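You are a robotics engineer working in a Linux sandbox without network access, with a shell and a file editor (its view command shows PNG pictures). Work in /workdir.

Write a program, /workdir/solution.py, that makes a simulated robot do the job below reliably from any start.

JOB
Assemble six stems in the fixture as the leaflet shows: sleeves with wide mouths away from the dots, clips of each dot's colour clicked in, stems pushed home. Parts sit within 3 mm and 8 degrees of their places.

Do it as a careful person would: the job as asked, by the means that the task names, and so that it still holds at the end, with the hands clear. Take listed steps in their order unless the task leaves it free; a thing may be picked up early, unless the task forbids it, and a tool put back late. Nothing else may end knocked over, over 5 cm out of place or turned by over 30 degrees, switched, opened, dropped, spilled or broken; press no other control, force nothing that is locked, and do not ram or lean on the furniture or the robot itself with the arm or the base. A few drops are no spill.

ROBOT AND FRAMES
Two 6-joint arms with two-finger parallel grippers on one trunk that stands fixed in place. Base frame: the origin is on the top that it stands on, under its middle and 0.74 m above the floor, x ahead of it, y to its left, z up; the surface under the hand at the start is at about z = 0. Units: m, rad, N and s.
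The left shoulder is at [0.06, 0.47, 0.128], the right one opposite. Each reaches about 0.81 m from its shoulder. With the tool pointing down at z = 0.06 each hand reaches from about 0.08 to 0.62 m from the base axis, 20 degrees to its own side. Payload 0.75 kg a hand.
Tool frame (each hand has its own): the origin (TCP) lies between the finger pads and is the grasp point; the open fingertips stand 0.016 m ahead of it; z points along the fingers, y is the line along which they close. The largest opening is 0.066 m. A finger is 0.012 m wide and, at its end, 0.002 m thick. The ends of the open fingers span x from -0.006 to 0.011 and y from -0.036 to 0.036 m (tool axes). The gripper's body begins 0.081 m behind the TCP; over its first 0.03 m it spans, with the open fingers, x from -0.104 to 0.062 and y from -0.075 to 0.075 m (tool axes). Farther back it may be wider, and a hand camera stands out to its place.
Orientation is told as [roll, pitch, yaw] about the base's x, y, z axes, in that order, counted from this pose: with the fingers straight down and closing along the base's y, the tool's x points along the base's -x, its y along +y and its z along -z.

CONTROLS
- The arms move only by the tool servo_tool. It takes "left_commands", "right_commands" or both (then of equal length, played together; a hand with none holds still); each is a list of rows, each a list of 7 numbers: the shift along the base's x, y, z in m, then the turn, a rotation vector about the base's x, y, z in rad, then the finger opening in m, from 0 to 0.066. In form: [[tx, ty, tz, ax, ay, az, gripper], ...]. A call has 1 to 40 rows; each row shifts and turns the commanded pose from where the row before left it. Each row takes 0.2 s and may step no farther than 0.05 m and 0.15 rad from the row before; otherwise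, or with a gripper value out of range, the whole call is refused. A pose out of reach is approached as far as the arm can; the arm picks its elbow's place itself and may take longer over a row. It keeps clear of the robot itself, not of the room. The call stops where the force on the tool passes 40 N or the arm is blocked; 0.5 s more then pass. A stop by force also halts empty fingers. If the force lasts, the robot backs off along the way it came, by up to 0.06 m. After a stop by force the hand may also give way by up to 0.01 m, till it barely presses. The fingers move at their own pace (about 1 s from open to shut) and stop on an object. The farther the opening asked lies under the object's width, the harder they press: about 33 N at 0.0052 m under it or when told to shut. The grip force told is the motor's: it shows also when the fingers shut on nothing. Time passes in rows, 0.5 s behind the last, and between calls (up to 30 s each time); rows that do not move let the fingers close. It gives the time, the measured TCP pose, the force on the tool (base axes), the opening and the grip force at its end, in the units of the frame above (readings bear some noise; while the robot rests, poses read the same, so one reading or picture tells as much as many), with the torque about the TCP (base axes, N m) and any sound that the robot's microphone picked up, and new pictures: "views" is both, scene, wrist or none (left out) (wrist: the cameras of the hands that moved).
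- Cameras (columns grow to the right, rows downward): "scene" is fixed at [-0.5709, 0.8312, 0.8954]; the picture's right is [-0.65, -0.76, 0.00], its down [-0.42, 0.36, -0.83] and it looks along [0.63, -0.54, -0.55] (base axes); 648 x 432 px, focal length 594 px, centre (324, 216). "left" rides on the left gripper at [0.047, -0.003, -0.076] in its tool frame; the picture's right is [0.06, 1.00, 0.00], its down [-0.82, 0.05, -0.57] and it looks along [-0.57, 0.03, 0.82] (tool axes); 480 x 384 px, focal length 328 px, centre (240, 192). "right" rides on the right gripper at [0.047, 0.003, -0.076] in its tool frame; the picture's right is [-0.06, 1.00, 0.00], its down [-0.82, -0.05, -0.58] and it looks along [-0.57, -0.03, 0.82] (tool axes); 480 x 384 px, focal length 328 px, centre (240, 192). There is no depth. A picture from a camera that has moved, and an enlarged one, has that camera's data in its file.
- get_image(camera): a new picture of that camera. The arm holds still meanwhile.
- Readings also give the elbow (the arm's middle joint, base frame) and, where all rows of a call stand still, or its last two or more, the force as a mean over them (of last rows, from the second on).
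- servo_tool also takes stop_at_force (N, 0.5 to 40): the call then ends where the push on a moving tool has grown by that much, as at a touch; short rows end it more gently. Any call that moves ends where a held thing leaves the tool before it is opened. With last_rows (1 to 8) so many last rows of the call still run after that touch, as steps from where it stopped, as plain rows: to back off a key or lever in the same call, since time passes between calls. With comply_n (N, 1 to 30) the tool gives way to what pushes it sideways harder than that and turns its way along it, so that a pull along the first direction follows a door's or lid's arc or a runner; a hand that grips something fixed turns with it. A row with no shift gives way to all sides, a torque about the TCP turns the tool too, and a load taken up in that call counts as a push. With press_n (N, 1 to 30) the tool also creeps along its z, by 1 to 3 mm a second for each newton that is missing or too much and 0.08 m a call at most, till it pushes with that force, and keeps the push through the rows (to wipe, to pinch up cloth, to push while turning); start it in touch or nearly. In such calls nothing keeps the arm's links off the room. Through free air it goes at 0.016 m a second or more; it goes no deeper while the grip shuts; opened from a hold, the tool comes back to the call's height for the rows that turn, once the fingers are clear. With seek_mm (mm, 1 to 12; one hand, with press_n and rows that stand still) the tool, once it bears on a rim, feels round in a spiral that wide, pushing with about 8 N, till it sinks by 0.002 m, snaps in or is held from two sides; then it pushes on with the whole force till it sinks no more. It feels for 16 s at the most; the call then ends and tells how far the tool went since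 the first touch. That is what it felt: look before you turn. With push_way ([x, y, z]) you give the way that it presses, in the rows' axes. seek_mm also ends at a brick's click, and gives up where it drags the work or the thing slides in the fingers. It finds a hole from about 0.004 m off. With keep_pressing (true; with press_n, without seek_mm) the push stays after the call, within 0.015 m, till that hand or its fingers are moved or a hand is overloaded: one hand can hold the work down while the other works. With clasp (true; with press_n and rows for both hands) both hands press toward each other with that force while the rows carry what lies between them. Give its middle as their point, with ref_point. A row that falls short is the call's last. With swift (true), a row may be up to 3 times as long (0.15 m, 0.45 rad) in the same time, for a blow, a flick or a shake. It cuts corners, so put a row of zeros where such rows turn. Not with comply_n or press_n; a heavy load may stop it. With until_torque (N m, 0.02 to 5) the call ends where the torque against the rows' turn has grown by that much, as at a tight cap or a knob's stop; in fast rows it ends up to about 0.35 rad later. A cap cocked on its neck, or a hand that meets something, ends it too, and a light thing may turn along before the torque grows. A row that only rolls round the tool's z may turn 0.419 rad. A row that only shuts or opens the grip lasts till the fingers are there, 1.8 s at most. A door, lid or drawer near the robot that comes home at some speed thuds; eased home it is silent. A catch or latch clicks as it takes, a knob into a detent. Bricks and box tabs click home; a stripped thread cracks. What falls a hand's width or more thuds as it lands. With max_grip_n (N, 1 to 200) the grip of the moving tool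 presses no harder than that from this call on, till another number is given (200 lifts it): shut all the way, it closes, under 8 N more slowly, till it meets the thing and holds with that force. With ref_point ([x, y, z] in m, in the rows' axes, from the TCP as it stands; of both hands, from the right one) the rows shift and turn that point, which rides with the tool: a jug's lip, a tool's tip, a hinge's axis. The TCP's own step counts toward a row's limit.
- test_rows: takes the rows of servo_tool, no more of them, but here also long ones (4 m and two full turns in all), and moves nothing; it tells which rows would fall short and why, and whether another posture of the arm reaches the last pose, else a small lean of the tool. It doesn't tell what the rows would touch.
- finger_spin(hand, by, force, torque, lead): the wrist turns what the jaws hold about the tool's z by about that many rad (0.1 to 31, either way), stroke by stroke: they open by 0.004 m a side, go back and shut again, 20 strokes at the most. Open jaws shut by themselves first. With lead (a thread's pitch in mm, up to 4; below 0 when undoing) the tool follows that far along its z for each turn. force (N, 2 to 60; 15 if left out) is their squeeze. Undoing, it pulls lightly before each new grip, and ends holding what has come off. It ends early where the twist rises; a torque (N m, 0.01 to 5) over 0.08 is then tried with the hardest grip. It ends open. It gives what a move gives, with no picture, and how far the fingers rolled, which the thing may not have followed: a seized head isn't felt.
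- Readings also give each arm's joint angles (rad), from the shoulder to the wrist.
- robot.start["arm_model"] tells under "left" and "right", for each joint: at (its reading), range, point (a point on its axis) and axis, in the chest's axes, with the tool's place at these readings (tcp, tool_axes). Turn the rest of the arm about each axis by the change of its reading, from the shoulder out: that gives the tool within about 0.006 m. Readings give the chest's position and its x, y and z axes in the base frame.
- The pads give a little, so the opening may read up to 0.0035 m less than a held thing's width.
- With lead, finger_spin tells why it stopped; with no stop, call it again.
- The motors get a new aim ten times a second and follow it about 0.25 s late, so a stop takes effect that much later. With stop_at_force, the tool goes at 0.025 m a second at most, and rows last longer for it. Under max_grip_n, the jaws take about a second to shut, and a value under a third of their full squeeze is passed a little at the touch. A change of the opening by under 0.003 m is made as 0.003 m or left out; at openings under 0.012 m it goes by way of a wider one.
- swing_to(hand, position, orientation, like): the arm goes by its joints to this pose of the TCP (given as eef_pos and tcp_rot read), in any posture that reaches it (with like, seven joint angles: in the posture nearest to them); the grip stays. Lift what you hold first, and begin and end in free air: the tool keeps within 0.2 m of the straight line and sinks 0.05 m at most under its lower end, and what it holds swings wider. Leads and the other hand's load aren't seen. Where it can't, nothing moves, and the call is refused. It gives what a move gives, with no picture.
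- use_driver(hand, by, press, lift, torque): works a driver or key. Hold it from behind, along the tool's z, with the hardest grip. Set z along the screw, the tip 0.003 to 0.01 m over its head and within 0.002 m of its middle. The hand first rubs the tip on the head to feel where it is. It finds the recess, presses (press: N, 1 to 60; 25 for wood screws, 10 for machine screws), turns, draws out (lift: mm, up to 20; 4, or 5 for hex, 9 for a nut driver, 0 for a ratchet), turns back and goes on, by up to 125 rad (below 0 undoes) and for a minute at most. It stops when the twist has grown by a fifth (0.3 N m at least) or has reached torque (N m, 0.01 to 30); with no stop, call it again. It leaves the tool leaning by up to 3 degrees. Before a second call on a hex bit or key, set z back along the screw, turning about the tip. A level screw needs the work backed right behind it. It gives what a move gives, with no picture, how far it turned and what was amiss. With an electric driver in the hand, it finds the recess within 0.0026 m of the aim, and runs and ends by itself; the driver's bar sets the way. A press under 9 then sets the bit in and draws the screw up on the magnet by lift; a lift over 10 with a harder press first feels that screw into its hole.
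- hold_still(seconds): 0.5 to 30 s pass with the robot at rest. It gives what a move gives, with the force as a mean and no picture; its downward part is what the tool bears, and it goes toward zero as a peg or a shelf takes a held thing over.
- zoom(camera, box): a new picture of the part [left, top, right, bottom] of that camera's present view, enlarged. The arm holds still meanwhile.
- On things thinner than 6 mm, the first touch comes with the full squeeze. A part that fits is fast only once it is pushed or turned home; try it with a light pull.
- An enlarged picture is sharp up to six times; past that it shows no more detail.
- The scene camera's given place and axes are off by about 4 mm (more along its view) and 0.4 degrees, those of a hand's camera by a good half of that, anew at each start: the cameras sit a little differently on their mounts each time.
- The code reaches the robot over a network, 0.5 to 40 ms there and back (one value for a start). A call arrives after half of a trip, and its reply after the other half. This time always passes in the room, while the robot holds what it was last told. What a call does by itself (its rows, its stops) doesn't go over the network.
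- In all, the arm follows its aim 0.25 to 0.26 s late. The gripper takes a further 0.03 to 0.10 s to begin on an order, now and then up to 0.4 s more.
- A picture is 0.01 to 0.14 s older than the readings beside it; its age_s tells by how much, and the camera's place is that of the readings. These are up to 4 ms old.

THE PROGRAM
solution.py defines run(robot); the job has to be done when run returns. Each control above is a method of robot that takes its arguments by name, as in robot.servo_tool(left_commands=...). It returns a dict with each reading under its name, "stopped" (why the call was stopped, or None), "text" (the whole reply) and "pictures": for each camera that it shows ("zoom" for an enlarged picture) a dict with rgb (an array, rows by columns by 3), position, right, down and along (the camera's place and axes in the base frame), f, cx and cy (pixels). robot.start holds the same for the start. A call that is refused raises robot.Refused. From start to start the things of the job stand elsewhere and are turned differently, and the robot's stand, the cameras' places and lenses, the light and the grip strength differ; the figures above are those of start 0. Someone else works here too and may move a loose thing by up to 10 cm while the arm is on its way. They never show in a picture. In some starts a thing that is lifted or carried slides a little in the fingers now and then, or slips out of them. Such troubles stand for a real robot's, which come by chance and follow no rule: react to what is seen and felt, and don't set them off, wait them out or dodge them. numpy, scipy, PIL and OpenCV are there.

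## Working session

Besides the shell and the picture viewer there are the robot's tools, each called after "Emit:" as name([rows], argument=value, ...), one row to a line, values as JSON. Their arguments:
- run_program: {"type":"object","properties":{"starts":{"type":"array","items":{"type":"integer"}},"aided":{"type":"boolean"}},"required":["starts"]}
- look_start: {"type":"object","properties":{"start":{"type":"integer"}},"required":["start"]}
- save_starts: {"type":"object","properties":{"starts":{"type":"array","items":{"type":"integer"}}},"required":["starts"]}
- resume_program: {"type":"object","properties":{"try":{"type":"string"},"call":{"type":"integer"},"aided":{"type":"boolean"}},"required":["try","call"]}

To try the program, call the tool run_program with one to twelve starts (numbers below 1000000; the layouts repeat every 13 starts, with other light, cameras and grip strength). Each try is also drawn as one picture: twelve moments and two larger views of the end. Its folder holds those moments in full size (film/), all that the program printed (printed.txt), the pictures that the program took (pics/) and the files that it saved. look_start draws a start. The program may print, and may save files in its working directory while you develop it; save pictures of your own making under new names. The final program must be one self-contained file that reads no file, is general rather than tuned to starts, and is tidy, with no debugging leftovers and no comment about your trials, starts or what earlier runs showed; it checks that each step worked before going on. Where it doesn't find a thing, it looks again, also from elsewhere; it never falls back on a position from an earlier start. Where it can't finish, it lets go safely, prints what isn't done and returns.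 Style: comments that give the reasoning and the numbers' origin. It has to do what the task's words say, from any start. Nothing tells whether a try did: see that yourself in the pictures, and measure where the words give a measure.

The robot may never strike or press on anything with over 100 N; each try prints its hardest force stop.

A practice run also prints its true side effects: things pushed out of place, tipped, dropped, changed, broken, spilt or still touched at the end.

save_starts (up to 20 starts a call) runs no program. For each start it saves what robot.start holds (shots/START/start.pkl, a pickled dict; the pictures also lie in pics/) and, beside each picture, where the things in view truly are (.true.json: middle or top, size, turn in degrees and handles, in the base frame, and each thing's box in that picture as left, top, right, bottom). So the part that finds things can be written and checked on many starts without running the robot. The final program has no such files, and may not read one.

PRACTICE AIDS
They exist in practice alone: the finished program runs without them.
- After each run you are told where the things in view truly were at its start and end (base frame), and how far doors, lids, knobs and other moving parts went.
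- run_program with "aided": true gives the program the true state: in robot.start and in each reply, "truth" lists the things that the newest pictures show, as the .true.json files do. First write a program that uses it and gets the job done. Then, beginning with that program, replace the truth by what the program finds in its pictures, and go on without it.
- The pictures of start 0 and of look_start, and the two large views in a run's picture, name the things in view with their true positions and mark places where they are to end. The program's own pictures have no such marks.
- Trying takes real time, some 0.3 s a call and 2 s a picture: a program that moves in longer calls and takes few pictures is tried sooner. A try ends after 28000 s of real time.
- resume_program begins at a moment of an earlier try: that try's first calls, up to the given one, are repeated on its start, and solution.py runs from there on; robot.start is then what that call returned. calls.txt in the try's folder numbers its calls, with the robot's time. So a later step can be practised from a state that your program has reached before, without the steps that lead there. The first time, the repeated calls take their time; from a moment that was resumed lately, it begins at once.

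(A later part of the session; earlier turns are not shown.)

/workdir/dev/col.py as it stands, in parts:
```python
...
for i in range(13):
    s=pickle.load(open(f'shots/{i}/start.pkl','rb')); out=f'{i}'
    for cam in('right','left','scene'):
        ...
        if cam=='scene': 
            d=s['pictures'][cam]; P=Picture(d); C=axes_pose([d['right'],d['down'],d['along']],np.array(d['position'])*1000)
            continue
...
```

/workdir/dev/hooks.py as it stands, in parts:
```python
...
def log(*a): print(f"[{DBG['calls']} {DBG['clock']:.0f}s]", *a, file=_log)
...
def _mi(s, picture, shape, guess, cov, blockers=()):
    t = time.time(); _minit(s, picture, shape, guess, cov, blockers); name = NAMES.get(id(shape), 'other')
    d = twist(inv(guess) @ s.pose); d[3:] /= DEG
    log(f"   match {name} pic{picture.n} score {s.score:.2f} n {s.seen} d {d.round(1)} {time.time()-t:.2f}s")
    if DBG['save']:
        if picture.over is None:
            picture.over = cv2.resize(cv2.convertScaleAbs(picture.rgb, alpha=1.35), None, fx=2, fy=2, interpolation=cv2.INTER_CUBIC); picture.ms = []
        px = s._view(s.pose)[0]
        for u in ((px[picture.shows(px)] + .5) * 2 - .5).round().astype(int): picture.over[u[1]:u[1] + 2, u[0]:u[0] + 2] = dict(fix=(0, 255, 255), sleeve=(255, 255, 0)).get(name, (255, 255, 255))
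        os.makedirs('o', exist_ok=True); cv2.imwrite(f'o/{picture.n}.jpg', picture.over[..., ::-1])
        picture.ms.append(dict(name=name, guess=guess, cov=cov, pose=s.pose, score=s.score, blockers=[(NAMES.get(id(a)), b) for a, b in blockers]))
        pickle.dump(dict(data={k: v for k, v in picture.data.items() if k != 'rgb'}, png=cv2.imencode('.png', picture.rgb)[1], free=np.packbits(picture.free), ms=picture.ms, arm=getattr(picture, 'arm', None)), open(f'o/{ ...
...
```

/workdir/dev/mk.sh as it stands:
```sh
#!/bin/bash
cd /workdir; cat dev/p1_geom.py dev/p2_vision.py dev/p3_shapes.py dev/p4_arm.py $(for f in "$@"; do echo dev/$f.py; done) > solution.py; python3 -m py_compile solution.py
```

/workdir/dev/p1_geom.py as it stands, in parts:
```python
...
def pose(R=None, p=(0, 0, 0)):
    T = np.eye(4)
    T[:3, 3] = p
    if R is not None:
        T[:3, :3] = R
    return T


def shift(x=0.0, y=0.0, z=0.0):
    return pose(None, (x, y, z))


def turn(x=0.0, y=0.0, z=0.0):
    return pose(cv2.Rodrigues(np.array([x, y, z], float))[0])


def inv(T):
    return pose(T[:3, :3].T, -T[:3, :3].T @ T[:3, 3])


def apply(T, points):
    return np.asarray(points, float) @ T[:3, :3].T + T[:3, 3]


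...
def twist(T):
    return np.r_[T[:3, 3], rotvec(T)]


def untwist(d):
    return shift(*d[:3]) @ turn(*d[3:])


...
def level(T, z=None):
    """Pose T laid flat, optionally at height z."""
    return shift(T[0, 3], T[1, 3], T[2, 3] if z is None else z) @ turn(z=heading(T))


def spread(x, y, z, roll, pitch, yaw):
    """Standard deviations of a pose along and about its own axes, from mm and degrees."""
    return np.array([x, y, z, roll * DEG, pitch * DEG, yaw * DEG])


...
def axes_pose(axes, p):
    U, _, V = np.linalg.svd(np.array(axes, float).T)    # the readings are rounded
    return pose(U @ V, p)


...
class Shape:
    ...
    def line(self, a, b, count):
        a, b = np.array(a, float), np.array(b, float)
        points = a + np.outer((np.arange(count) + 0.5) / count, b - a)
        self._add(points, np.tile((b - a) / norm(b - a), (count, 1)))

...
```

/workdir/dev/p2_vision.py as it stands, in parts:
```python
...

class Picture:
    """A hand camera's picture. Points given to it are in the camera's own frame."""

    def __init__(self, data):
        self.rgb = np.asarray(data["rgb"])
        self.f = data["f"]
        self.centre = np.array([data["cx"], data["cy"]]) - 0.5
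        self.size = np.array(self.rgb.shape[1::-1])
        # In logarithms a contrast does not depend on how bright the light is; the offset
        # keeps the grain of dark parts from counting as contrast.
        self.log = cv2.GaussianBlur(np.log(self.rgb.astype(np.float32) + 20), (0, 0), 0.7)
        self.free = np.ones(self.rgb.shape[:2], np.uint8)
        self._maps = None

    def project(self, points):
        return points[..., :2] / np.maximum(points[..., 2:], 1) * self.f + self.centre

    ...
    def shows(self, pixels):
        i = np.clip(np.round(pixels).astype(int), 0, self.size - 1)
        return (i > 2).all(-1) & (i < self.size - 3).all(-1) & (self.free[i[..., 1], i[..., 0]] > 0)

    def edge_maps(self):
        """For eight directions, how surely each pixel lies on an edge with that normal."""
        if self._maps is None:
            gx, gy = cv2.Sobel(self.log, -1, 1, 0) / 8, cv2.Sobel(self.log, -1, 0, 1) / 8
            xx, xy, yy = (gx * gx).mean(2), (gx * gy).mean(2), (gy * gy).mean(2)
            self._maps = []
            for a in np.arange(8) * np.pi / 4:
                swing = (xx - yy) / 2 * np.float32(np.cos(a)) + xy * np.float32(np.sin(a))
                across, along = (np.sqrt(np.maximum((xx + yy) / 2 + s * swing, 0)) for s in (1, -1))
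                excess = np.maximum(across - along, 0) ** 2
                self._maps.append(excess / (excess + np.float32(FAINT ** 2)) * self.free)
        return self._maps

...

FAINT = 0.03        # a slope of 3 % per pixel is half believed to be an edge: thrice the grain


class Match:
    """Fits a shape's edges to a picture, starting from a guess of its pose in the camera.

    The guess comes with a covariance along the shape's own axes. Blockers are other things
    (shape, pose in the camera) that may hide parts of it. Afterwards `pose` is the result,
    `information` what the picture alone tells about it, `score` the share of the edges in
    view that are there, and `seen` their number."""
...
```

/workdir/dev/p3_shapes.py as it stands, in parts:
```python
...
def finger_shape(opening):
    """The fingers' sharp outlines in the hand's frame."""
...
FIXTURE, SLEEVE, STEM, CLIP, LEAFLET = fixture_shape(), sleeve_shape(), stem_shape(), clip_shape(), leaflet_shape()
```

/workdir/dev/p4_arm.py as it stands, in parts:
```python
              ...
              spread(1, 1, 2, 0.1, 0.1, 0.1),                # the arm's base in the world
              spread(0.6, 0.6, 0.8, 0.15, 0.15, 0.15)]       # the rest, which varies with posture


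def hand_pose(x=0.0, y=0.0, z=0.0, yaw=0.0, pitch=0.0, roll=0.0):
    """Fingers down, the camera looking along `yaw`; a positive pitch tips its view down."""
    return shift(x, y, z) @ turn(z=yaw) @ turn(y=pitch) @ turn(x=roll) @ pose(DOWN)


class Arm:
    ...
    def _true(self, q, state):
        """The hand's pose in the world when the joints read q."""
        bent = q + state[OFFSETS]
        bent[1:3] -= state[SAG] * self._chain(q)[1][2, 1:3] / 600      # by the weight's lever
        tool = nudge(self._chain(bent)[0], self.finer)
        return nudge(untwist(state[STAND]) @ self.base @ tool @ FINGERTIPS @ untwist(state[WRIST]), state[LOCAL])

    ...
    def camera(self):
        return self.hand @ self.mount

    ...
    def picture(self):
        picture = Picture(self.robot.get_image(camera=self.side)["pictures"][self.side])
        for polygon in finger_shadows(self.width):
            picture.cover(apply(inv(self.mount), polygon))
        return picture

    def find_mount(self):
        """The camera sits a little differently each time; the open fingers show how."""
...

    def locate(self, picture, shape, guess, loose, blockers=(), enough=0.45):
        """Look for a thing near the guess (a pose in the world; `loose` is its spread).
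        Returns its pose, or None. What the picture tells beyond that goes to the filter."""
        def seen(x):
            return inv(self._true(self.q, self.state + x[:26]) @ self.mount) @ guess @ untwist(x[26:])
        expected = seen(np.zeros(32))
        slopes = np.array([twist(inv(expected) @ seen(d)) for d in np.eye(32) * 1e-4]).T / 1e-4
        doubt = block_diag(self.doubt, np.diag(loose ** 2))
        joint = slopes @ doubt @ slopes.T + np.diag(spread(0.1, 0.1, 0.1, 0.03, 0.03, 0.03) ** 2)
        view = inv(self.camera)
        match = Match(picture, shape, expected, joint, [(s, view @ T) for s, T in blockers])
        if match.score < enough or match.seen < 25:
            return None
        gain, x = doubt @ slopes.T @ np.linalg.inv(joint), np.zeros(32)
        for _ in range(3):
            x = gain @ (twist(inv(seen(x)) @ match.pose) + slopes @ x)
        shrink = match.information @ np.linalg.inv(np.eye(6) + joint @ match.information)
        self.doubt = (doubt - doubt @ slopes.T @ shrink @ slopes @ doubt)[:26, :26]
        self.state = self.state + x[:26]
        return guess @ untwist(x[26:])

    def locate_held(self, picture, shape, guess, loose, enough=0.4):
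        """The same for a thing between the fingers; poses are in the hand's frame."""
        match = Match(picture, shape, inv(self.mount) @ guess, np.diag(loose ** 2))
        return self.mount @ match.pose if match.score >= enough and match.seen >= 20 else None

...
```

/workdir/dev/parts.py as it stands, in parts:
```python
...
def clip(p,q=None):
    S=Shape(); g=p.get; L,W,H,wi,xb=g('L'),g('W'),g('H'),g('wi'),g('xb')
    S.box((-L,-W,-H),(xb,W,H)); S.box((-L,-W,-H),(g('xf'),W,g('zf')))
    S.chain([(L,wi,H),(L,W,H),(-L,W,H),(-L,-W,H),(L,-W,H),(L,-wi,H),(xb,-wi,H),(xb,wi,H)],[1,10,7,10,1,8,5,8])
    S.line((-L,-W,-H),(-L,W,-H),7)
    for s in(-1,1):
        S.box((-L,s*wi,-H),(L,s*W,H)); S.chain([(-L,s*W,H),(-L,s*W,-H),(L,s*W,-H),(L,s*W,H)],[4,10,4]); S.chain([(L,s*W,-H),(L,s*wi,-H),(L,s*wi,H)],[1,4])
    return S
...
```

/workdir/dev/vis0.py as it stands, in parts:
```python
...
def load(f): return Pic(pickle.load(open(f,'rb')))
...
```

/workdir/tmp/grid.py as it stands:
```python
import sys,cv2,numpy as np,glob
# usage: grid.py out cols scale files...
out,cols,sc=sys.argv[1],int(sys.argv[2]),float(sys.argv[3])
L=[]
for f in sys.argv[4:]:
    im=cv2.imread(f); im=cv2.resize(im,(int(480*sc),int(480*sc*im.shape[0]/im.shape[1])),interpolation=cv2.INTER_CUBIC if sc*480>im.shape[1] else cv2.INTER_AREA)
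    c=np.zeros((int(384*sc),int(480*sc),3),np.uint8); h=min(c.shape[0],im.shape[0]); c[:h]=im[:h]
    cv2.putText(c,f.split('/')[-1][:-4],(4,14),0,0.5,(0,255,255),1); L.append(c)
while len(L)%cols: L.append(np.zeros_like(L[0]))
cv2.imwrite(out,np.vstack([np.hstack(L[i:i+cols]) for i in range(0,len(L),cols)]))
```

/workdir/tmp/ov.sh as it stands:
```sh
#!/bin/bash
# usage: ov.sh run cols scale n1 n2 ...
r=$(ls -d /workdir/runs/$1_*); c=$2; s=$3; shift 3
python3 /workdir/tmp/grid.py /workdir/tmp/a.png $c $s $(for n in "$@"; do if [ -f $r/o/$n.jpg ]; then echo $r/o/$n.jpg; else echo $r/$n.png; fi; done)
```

```bash
cd /workdir; head -34 runs/012_start7/log.txt | cut -c1-200; tmp/ov.sh 012 4 1 4 6 8 10
```

```text
[1 0s]    match other pic1 score 0.97 n 106 d [-2.  -0.6  3.5 -0.3 -0.2 -0.3] 0.05s
[1 0s] mount True [ 1.17  0.64 -3.99  0.   -0.01  0.  ]
[2 0s]    match other pic2 score 0.94 n 106 d [ 0.5  2.6 -3.5  0.1  0.  -0.1] 0.05s
[2 0s] mount True [-2.72 -1.82  3.01 -0.    0.    0.  ]
[3 4s]   l 14 [-116.3 -312.5  -69.9] g66  -> [278.7 160.8 209.8] F [-3.8, 6.4, -3.8] w65.9 
[3 4s] go True (-30.0,160.0,200.0|0.0,0.0,-90.0) (-31.6,160.6,193.8|-1.2,-0.0,-89.8)
[4 4s]    match fix pic4 score 0.81 n 1021 d [-10.1  -8.4   7.6  -2.2   2.3  -0.9] 1.07s
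[4 4s] True (-31.8,161.3,191.5|1.1,2.2,-88.9)
[5 7s]   l 10 [-26.6 -78.2 -60.7] g66  -> [252.2  82.9 148.5] F [-4.2, 8.2, -2.6] w65.9 
[5 7s] go True (-60.0,80.0,130.0|0.0,0.0,-30.0) (-60.1,80.0,129.6|1.0,0.5,-30.4)
[6 7s]    match fix pic6 score 0.80 n 875 d [ 0.9  0.5 -0.7  0.6  0.3  0.1] 0.48s
[6 7s] True (-61.6,81.0,129.1|0.6,-0.1,-30.5)
[7 10s]   l 10 [ 63.3  34.2 -29.1] g66  -> [313.5 112.5 116.7] F [5.5, -7.1, -0.3] w65.9 
[7 10s] go True (0.0,110.0,90.0|0.0,-15.0,-90.0) (-0.9,109.3,94.9|-2.7,-15.6,-89.1)
[8 10s]    match fix pic8 score 0.75 n 760 d [ 0.7  0.6 -0.3 -0.  -0.3  0.1] 0.17s
[8 10s] True (-1.0,108.6,95.2|-3.0,-15.5,-89.1)
[9 16s]   l 22 [ -20.9 -108.5   15.3] g66  -> [295.5   8.2 133.2] F [-4.6, 10.5, -1.9] w65.9 
[9 16s] go True (-20.0,0.0,120.0|0.0,0.0,60.0) (-19.0,1.9,112.9|1.9,-1.5,59.7)
[10 16s]    match fix pic10 score 0.81 n 493 d [-0.7  0.1 -0.4 -0.2  0.   0.1] 0.45s
[10 16s] True (-18.3,1.6,113.3|2.0,-1.6,59.6)
[10 16s] [ 0.24  0.15  0.15 -3.12 -0.2   1.43  0.17  0.  ] [-0.4   0.2   0.16] [ 0.2   0.11 -0.23] [-9.45 -4.48  0.03] [ 0.02 -0.02 -0.4 ]
[11 19s]   l 11 [ 22.4 324.7  95.1] g66  -> [318.6 326.4 233.5] F [5.8, -3.2, 2.1] w65.9 
[12 22s]   r 14 [ 14.8 237.3 -74.4] g66  -> [ 282.5 -153.2  209.5] F [-5.2, -6.4, -3.5] w65.9 
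[12 22s] go True (-30.0,-160.0,200.0|0.0,0.0,90.0) (-27.7,-161.3,193.6|0.7,0.9,90.1)
[13 22s]    match fix pic13 score 0.83 n 952 d [ 3.3  7.4  8.9  2.8  1.8 -3.7] 1.39s
[13 22s] True (-26.3,-161.4,191.8|-1.0,3.7,93.8)
[14 26s]   r 11 [-27.2  79.6 -60.6] g66  -> [256.1 -74.8 149. ] F [-3.7, -6.6, -1.8] w65.9 
[14 26s] go True (-60.0,-80.0,130.0|0.0,0.0,30.0) (-58.9,-81.0,130.3|-1.3,-0.1,29.7)
[15 26s]    match fix pic15 score 0.83 n 901 d [-3.1 -3.  -1.8 -0.6  0.6 -0.3] 0.45s
[15 26s] True (-56.9,-79.7,130.7|-1.1,-0.9,30.0)
[16 29s]   r 10 [ 60.  -36.8 -29.7] g66  -> [ 313.  -107.6  114.2] F [4.8, 5.5, -0.7] w65.9 
[16 29s] go True (0.0,-110.0,90.0|0.0,-15.0,90.0) (-1.9,-110.0,92.8|2.2,-15.3,89.8)
[17 29s]    match fix pic17 score 0.80 n 809 d [-0.4 -0.6  0.5 -0.   0.2 -0. ] 0.17s
[17 29s] True (-1.8,-109.5,92.3|2.0,-15.4,89.9)
```

View /workdir/tmp/a.png

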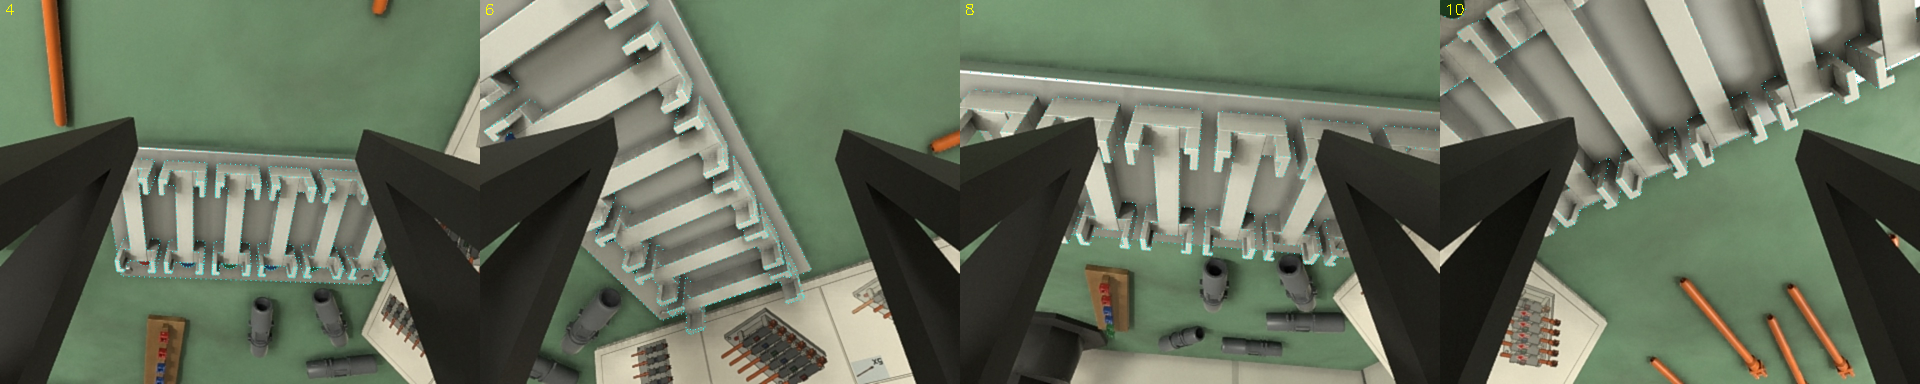

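```bash
cd /workdir; python3 - <<'EOF'
import cv2,numpy as np
ims=[cv2.imread(f)[...,::-1] for f in ['runs/003_start7/rack.png','runs/003_start7/rack2.png','runs/005_start7/cl0.png','shots/0/pics/000_right.png']]
P=np.full((768,480*4,3),255,np.uint8)
for i,im in enumerate(ims):
    P[:384,480*i:480*i+480]=im[:384,:480]
    l=np.log(cv2.GaussianBlur(im.astype(np.float32),(0,0),1.2)+10); u=l[...,0]-l[...,1]; v=l[...,2]-l[...,1]
    c=P[384:,480*i:480*i+480]
    for g in np.arange(-1,1.6,.5): cv2.line(c,(int(170+g*170),0),(int(170+g*170),383),(200,200,200)); cv2.line(c,(0,int(192-g*170)),(479,int(192-g*170)),(200,200,200))
    c[np.clip((192-v*170).astype(int),0,383),np.clip((170+u*170).astype(int),0,479)]=im
    cv2.circle(c,(170,192),3,(255,0,255),-1)
cv2.imwrite('tmp/a.png',P[...,::-1])
EOF
```

```text
(no output)
```

View /workdir/tmp/a.png

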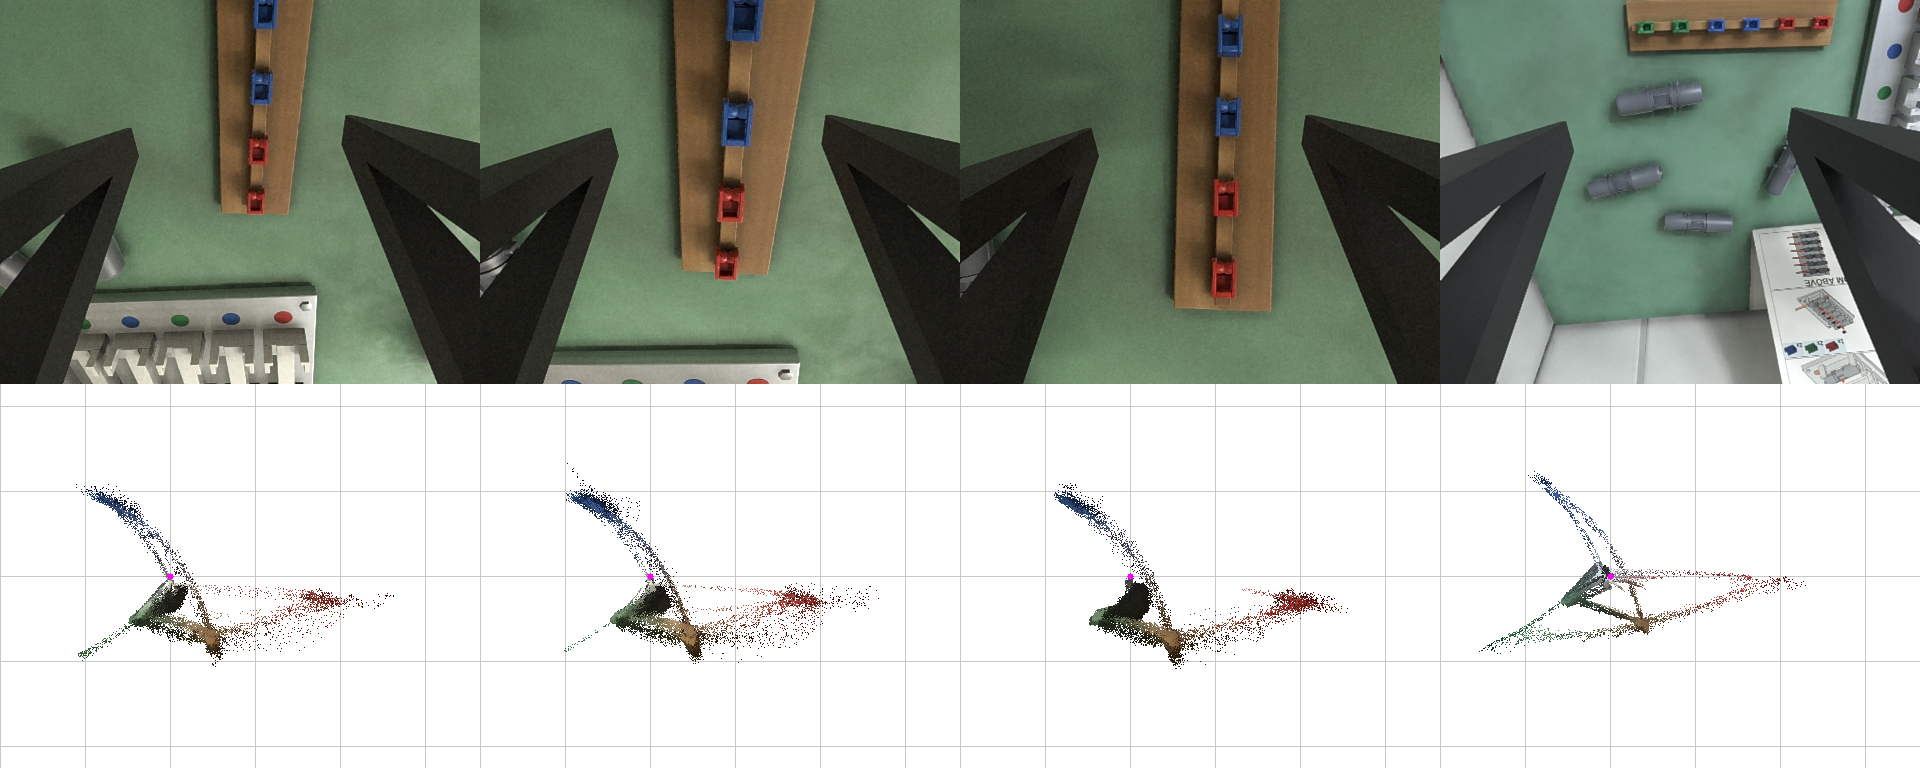

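```bash
cd /workdir; python3 - <<'EOF'
s=open('dev/p2_vision.py').read()
s=s.replace('''    def edge_maps(self):''','''    def colours(self):
        """For each pixel, the index of the nearest colour of the palette."""
        if self._colours is None:
            log = np.log(cv2.GaussianBlur(self.rgb.astype(np.float32), (0, 0), 1.0) + 10)
            tint = log[..., [0, 2]] - log[..., 1:2]
            self._colours = ((tint[:, :, None] - np.float32(list(PALETTE.values()))) ** 2).sum(3).argmin(2)
        return self._colours

    def share(self, colour, points):
        """What share of these points shows this colour; 0 if hardly any is in view."""
        pixels = self.project(points)
        u, v = np.round(pixels[self.shows(pixels)]).astype(int).T
        return float(np.mean(self.colours()[v, u] == list(PALETTE).index(colour))) if len(u) > len(points) / 4 else 0.0

    def patches(self, camera, colour, length, width, height):
        """Poses in the world, best first, where a level rectangle of this size has this
        colour and its surroundings have not. Which end is which is left open."""
        like = self.colours() == list(PALETTE).index(colour)
        layers = np.dstack([like * self.free, self.free]).astype(np.float32)
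        distance = (height - camera[2, 3]) / camera[2, 2]
        cell = max(distance / 200, min(width / 6, 5))
        count = int(2.2 * distance / cell)
        lens = np.array([[self.f, 0, self.centre[0]], [0, self.f, self.centre[1]], [0, 0, 1]])
        margin = min(0.45 * width + 2, 10)
        boxes = [(int((length + m) / cell) | 1, int((width + m) / cell) | 1) for m in (0, 2 * margin, 4 * margin)]
        found = []
        for yaw in np.linspace(0, np.pi, int(np.clip(2.5 * length / width, 16, 72)), endpoint=False):
            plane = shift(*apply(camera, (0, 0, distance))) @ turn(z=yaw) @ shift(-count * cell / 2, -count * cell / 2)
            warp = lens @ (inv(camera) @ plane)[:3, [0, 1, 3]] * [cell, cell, 1]
            flat = cv2.warpPerspective(layers, warp, (count, count), flags=cv2.WARP_INVERSE_MAP | cv2.INTER_LINEAR)
            inner, middle, outer = (cv2.boxFilter(flat, -1, box, normalize=False, borderType=cv2.BORDER_CONSTANT)
                                    for box in boxes)
            ring, in_view = outer - middle, inner[..., 1] / np.prod(boxes[0])
            score = (inner[..., 0] / (inner[..., 1] + 1e-3) - ring[..., 0] / (ring[..., 1] + 1e-3)) * np.sqrt(np.abs(in_view))
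            score = cv2.GaussianBlur(score * (in_view > 0.5), (0, 0), 0.6)
            for v, u in np.argwhere((score > 0.35) & (score >= cv2.dilate(score, np.ones(boxes[0][::-1])))):
                found.append((score[v, u], plane @ shift(u * cell, v * cell)))
        kept = []
        for _, T in sorted(found, key=lambda item: -item[0]):
            if not any((np.abs(apply(inv(other), T[:3, 3])[:2]) < (0.6 * length, width + 4)).all() for other in kept):
                kept.append(T)
        return kept

    def edge_maps(self):''')
s=s.replace("        self._maps = None\n\n    def project","        self._maps = self._colours = None\n\n    def project")
s=s.replace('''FAINT = 0.03        # a slope of 3 % per pixel is half believed to be an edge: thrice the grain


''','')
s=s.replace('''class Picture:''','''FAINT = 0.03        # a slope of 3 % per pixel is half believed to be an edge: thrice the grain

# Colours as log(red / green), log(blue / green). They lie at least 0.28 apart, and a
# camera's cast shifts them by less than 0.1.
PALETTE = {"grey": (0, -0.03), "table": (-0.2, -0.22), "wood": (0.24, -0.36), "orange": (0.6, -0.66),
           "red": (0.75, -0.1), "green": (-0.52, -0.44), "blue": (-0.33, 0.42)}


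class Picture:''')
open('dev/p2_vision.py','w').write(s)
s=open('dev/p4_arm.py').read()
i=s.index("    def locate(self"); j=s.index("    def locate_held")
s=s[:i]+'''    def sight(self, picture, shape, guess, loose, blockers=()):
        """Match a thing near the guess (a pose in the world; `loose` is its spread). The
        difference is shared between the thing and the filter, by how unsure each is."""
        def seen(x):
            return inv(self._true(self.q, self.state + x[:26]) @ self.mount) @ guess @ untwist(x[26:])
        expected = seen(np.zeros(32))
        slopes = np.array([twist(inv(expected) @ seen(d)) for d in np.eye(32) * 1e-4]).T / 1e-4
        doubt = block_diag(self.doubt, np.diag(loose ** 2))
        joint = slopes @ doubt @ slopes.T + np.diag(spread(0.1, 0.1, 0.1, 0.03, 0.03, 0.03) ** 2)
        view = inv(self.camera)
        match = Match(picture, shape, expected, joint, [(s, view @ T) for s, T in blockers])
        gain, x = doubt @ slopes.T @ np.linalg.inv(joint), np.zeros(32)
        for _ in range(3):
            x = gain @ (twist(inv(seen(x)) @ match.pose) + slopes @ x)
        shrink = match.information @ np.linalg.inv(np.eye(6) + joint @ match.information)
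        return Sighting(guess @ untwist(x[26:]), match.score if match.seen >= 25 else 0.0, match.merit,
                        self.state + x[:26], (doubt - doubt @ slopes.T @ shrink @ slopes @ doubt)[:26, :26])

    def locate(self, picture, shape, guess, loose, blockers=(), enough=0.45):
        """The thing's pose in the world, or None. If it is there, the filter learns from it."""
        sighting = self.sight(picture, shape, guess, loose, blockers)
        if sighting.score < enough:
            return None
        self.state, self.doubt = sighting.state, sighting.doubt
        return sighting.pose

'''+s[j:]
s=s.replace("def hand_pose(",'Sighting = namedtuple("Sighting", "pose score merit state doubt")\n\n\ndef hand_pose(',1).replace("with posture\n\n\nSighting","with posture\n\nSighting")
open('dev/p4_arm.py','w').write(s)
s=open('dev/p1_geom.py').read()
s=s.replace("import cv2\n","from collections import namedtuple\n\nimport cv2\n",1)
open('dev/p1_geom.py','w').write(s)
EOF
cat > dev/t_find.py <<'EOF'
from raw import *
import json,time
np.set_printoptions(precision=2)
K=dict(sleeve=(SLEEVE,'grey',96,20,12.5,spread(5,3,.3,.5,.3,4)),stem=(STEM,'orange',210,7,5.5,spread(8,2,.3,1,.3,1.5)),fix=(FIXTURE,'grey',295,165,14,spread(8,8,0,0,0,3)),
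 red=(CLIP,'red',16,10,21,spread(2,2,.5,.5,.5,10)),blue=(CLIP,'blue',16,10,21,spread(2,2,.5,.5,.5,10)),green=(CLIP,'green',16,10,21,spread(2,2,.5,.5,.5,10)))
L=[]
for i in map(int,sys.argv[1:]):
  st=pickle.load(open(f'shots/{i}/start.pkl','rb'))
  for h in('right','left'):
    class R(Fake):
        def get_image(s,camera): return st
    a=Arm(R(st),h); a.find_mount(); P=a.picture(); im=P.rgb.copy(); o=f'{i}{h[0]}'
    for k,(sh,c,l,w,z,lo) in K.items():
        t=time.time(); ps=P.patches(a.camera,c,l,w,z); o+=f' | {k} {time.time()-t:.1f}s'
        for T in ps[:8]:
            ss=[a.sight(P,sh,level(T,0 if k=='fix' else z)@turn(z=f),lo) for f in(0,np.pi)]; ss.sort(key=lambda s:-s.merit); s=ss[0]; o+=f' {s.score:.2f}/{ss[1].score:.2f}'
            cv2.polylines(im,[P.project(apply(inv(a.camera)@T,[(l/2,w/2,0),(-l/2,w/2,0),(-l/2,-w/2,0),(l/2,-w/2,0)])).round().astype(np.int32)],True,(255,255,0) if s.score>.5 else (255,0,255))
            cv2.putText(im,f'{s.score:.2f}',P.project(apply(inv(a._true(a.q,s.state)@a.mount)@s.pose,(l/2,0,0))).astype(int),0,.4,(0,255,255))
    print(o); L.append(im)
cv2.imwrite('tmp/a.png',np.vstack([np.hstack(L[i:i+4]) for i in range(0,len(L),4)])[...,::-1])
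EOF
python3 dev/t_find.py 0 1 3 6 9 12
```

```text
0r | sleeve 0.1s 0.41/0.36 0.43/0.39 0.55/0.36 0.23/0.20 0.46/0.26 0.50/0.43 0.58/0.52 0.28/0.25 | stem 0.6s | fix 0.0s 0.32/0.29 | red 0.1s 0.42/0.38 0.68/0.56 0.71/0.69 0.42/0.38 | blue 0.1s 0.44/0.43 0.69/0.60 0.70/0.70 0.43/0.39 | green 0.1s 0.65/0.64 0.76/0.72 0.69/0.56 0.48/0.48
0l | sleeve 0.0s 0.39/0.37 0.46/0.43 0.42/0.40 0.38/0.34 0.42/0.41 0.37/0.34 0.51/0.41 0.42/0.39 | stem 0.7s | fix 0.0s 0.80/0.67 | red 0.1s 0.56/0.49 0.63/0.61 0.68/0.68 0.57/0.57 | blue 0.1s 0.57/0.54 0.51/0.48 | green 0.1s 0.46/0.42 0.52/0.50
1r | sleeve 0.1s 0.55/0.42 0.64/0.43 0.66/0.52 0.22/0.21 0.25/0.26 0.57/0.45 0.56/0.55 0.30/0.28 | stem 0.7s | fix 0.0s 0.40/0.33 | red 0.1s 0.74/0.61 0.66/0.59 | blue 0.1s 0.66/0.55 0.57/0.51 | green 0.1s 0.44/0.42 0.55/0.50
1l | sleeve 0.1s 0.22/0.21 0.23/0.21 0.16/0.15 0.31/0.31 0.32/0.27 0.29/0.25 | stem 0.6s 0.84/0.82 0.84/0.67 | fix 0.0s 0.12/0.12 | red 0.1s | blue 0.1s | green 0.1s
3r | sleeve 0.1s 0.37/0.32 0.44/0.33 0.48/0.38 0.43/0.42 0.40/0.38 0.40/0.35 0.19/0.18 0.40/0.36 | stem 0.6s | fix 0.0s 0.40/0.37 | red 0.1s 0.42/0.35 0.73/0.59 | blue 0.1s 0.54/0.64 0.58/0.52 | green 0.1s 0.47/0.45
3l | sleeve 0.0s 0.21/0.20 0.07/0.08 0.20/0.17 0.19/0.17 0.28/0.24 | stem 0.7s 0.88/0.76 0.84/0.74 | fix 0.0s 0.08/0.07 0.13/0.10 | red 0.1s | blue 0.1s | green 0.1s
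6r | sleeve 0.1s 0.57/0.50 0.56/0.44 0.56/0.49 0.24/0.23 0.23/0.22 0.39/0.38 0.24/0.16 0.25/0.15 | stem 0.6s | fix 0.0s 0.05/0.05 | red 0.1s | blue 0.1s | green 0.1s
6l | sleeve 0.0s 0.25/0.19 0.19/0.22 0.24/0.21 0.26/0.26 0.20/0.19 0.16/0.16 | stem 0.7s 0.80/0.60 | fix 0.0s | red 0.1s | blue 0.1s | green 0.1s
9r | sleeve 0.0s 0.43/0.32 0.21/0.20 0.24/0.24 0.27/0.24 0.26/0.24 0.18/0.15 0.23/0.22 | stem 0.6s | fix 0.0s 0.07/0.07 | red 0.1s | blue 0.1s | green 0.1s
9l | sleeve 0.0s 0.20/0.19 0.22/0.16 0.22/0.18 0.22/0.20 0.10/0.07 | stem 0.6s 0.85/0.76 0.79/0.69 | fix 0.0s 0.14/0.06 | red 0.1s | blue 0.1s | green 0.1s
12r | sleeve 0.1s 0.60/0.41 0.65/0.50 0.60/0.47 0.27/0.25 0.20/0.23 0.27/0.24 0.25/0.24 0.29/0.29 | stem 0.7s | fix 0.0s 0.04/0.04 | red 0.1s | blue 0.1s | green 0.1s
12l | sleeve 0.0s 0.20/0.19 0.17/0.17 0.20/0.16 0.24/0.18 0.08/0.08 0.20/0.19 | stem 0.7s 0.83/0.53 0.87/0.69 | fix 0.0s 0.06/0.05 | red 0.1s | blue 0.1s | green 0.1s
```

View /workdir/tmp/a.png

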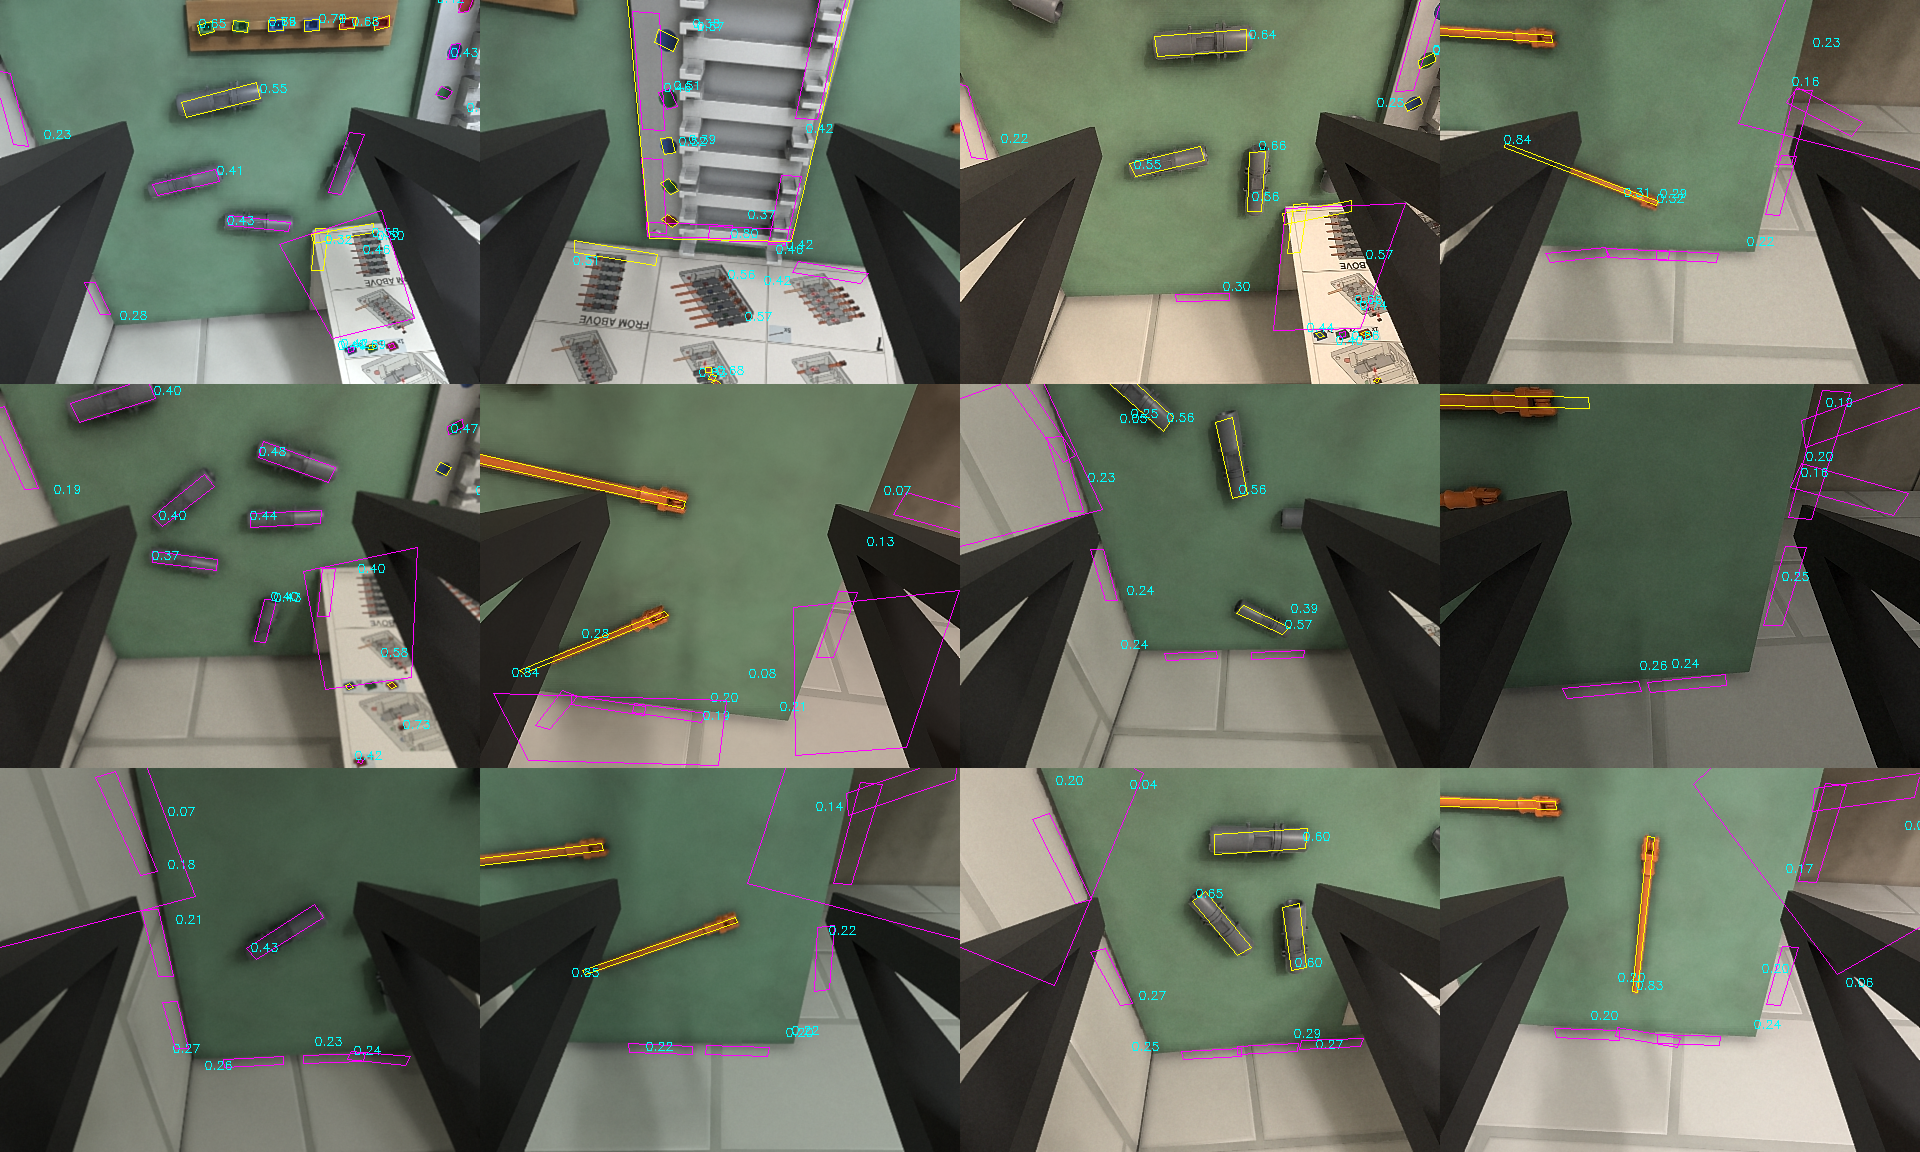

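```bash
cd /workdir; python3 - <<'EOF'
import sys; sys.path.insert(0,'dev')
from raw import *
for i in range(13):
    st=pickle.load(open(f'shots/{i}/start.pkl','rb')); o=f'{i}'
    for h in('right','left'):
        class R(Fake):
            def get_image(s,camera): return st
        a=Arm(R(st),h); a.find_mount(); P=a.picture()
        g=np.sqrt(((cv2.Sobel(P.log,-1,1,0)/8)**2).mean(2)); e=finger_shape(a.width).marks; uv=P.project(apply(inv(a.mount),e[:,:3])); 
        gg=np.sqrt(g**2+((cv2.Sobel(P.log,-1,0,1)/8)**2).mean(2)); uv=uv[(uv[:,1]<200)&(uv[:,0]>10)&(uv[:,0]<470)].round().astype(int)
        pk=cv2.dilate(gg,np.ones((3,3))); rng=(cv2.dilate(P.log,np.ones((11,11)))-cv2.erode(P.log,np.ones((11,11)))).mean(2)
        o+=f'  {h[0]} noise {np.median(g[P.free>0]):.4f} dark {np.median(g[P.free==0]):.4f} sharp {np.median((pk/rng)[uv[:,1],uv[:,0]]):.2f} f {P.f:.0f}'
    print(o)
EOF
```

```text
0  r noise 0.0041 dark 0.0051 sharp 0.39 f 328  l noise 0.0047 dark 0.0067 sharp 0.37 f 328
1  r noise 0.0052 dark 0.0088 sharp 0.43 f 328  l noise 0.0045 dark 0.0112 sharp 0.38 f 328
2  r noise 0.0028 dark 0.0056 sharp 0.41 f 328  l noise 0.0022 dark 0.0043 sharp 0.40 f 328
3  r noise 0.0053 dark 0.0084 sharp 0.32 f 328  l noise 0.0023 dark 0.0043 sharp 0.43 f 328
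4  r noise 0.0040 dark 0.0064 sharp 0.39 f 328  l noise 0.0023 dark 0.0048 sharp 0.38 f 328
5  r noise 0.0035 dark 0.0047 sharp 0.36 f 328  l noise 0.0049 dark 0.0119 sharp 0.37 f 328
6  r noise 0.0040 dark 0.0081 sharp 0.37 f 328  l noise 0.0049 dark 0.0119 sharp 0.43 f 328
7  r noise 0.0062 dark 0.0117 sharp 0.38 f 328  l noise 0.0024 dark 0.0052 sharp 0.38 f 328
8  r noise 0.0052 dark 0.0095 sharp 0.36 f 328  l noise 0.0046 dark 0.0114 sharp 0.43 f 328
9  r noise 0.0032 dark 0.0069 sharp 0.33 f 328  l noise 0.0029 dark 0.0064 sharp 0.36 f 328
10  r noise 0.0050 dark 0.0090 sharp 0.43 f 328  l noise 0.0062 dark 0.0141 sharp 0.33 f 328
11  r noise 0.0046 dark 0.0091 sharp 0.36 f 328  l noise 0.0029 dark 0.0064 sharp 0.40 f 328
12  r noise 0.0039 dark 0.0077 sharp 0.40 f 328  l noise 0.0029 dark 0.0066 sharp 0.41 f 328
```

```bash
cd /workdir; python3 - <<'EOF'
import sys; sys.path.insert(0,'dev')
from raw import *
L=[]
for i in [1,4,5,6,7,10,12,3]:
    d=pickle.load(open(f'shots/{i}/start.pkl','rb'))['pictures']['scene']; P=Picture(d); C=axes_pose([d['right'],d['down'],d['along']],np.array(d['position'])*1000)
    m=Match(P,FIXTURE,inv(C)@shift(335,0,0),np.diag(spread(20,10,3,.4,.4,1)**2)); F=C@m.pose
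    # rectified view in the fixture's frame, 3 mm a pixel, x up, y left
    K=np.array([[P.f,0,P.centre[0]],[0,P.f,P.centre[1]],[0,0,1]]); M=m.pose@shift(500,750)@np.array([[0,-3,0,0],[-3,0,0,0],[0,0,1,0],[0,0,0,1.]])
    im=cv2.warpPerspective(P.rgb,K@M[:3,[0,1,3]],(480,384),flags=cv2.WARP_INVERSE_MAP|1); f=lambda x,y:(int((750-y)/3),int((500-x)/3))
    cv2.rectangle(im,f(365,590),f(-395,-590),(255,255,0))
    for p,r in(((0,0,0),45),((60,470,0),105),((60,-470,0),105)): cv2.circle(im,f(*apply(inv(F),p)[:2]),r//3,(255,0,255))
    cv2.putText(im,f'{i} {F[0,3]:.0f} {F[1,3]:.0f} {m.score:.2f}',(5,20),0,.6,(0,255,255)); L.append(im)
cv2.imwrite('tmp/a.png',np.vstack([np.hstack(L[i:i+4]) for i in(0,4)])[...,::-1])
EOF
```

```text
(no output)
```

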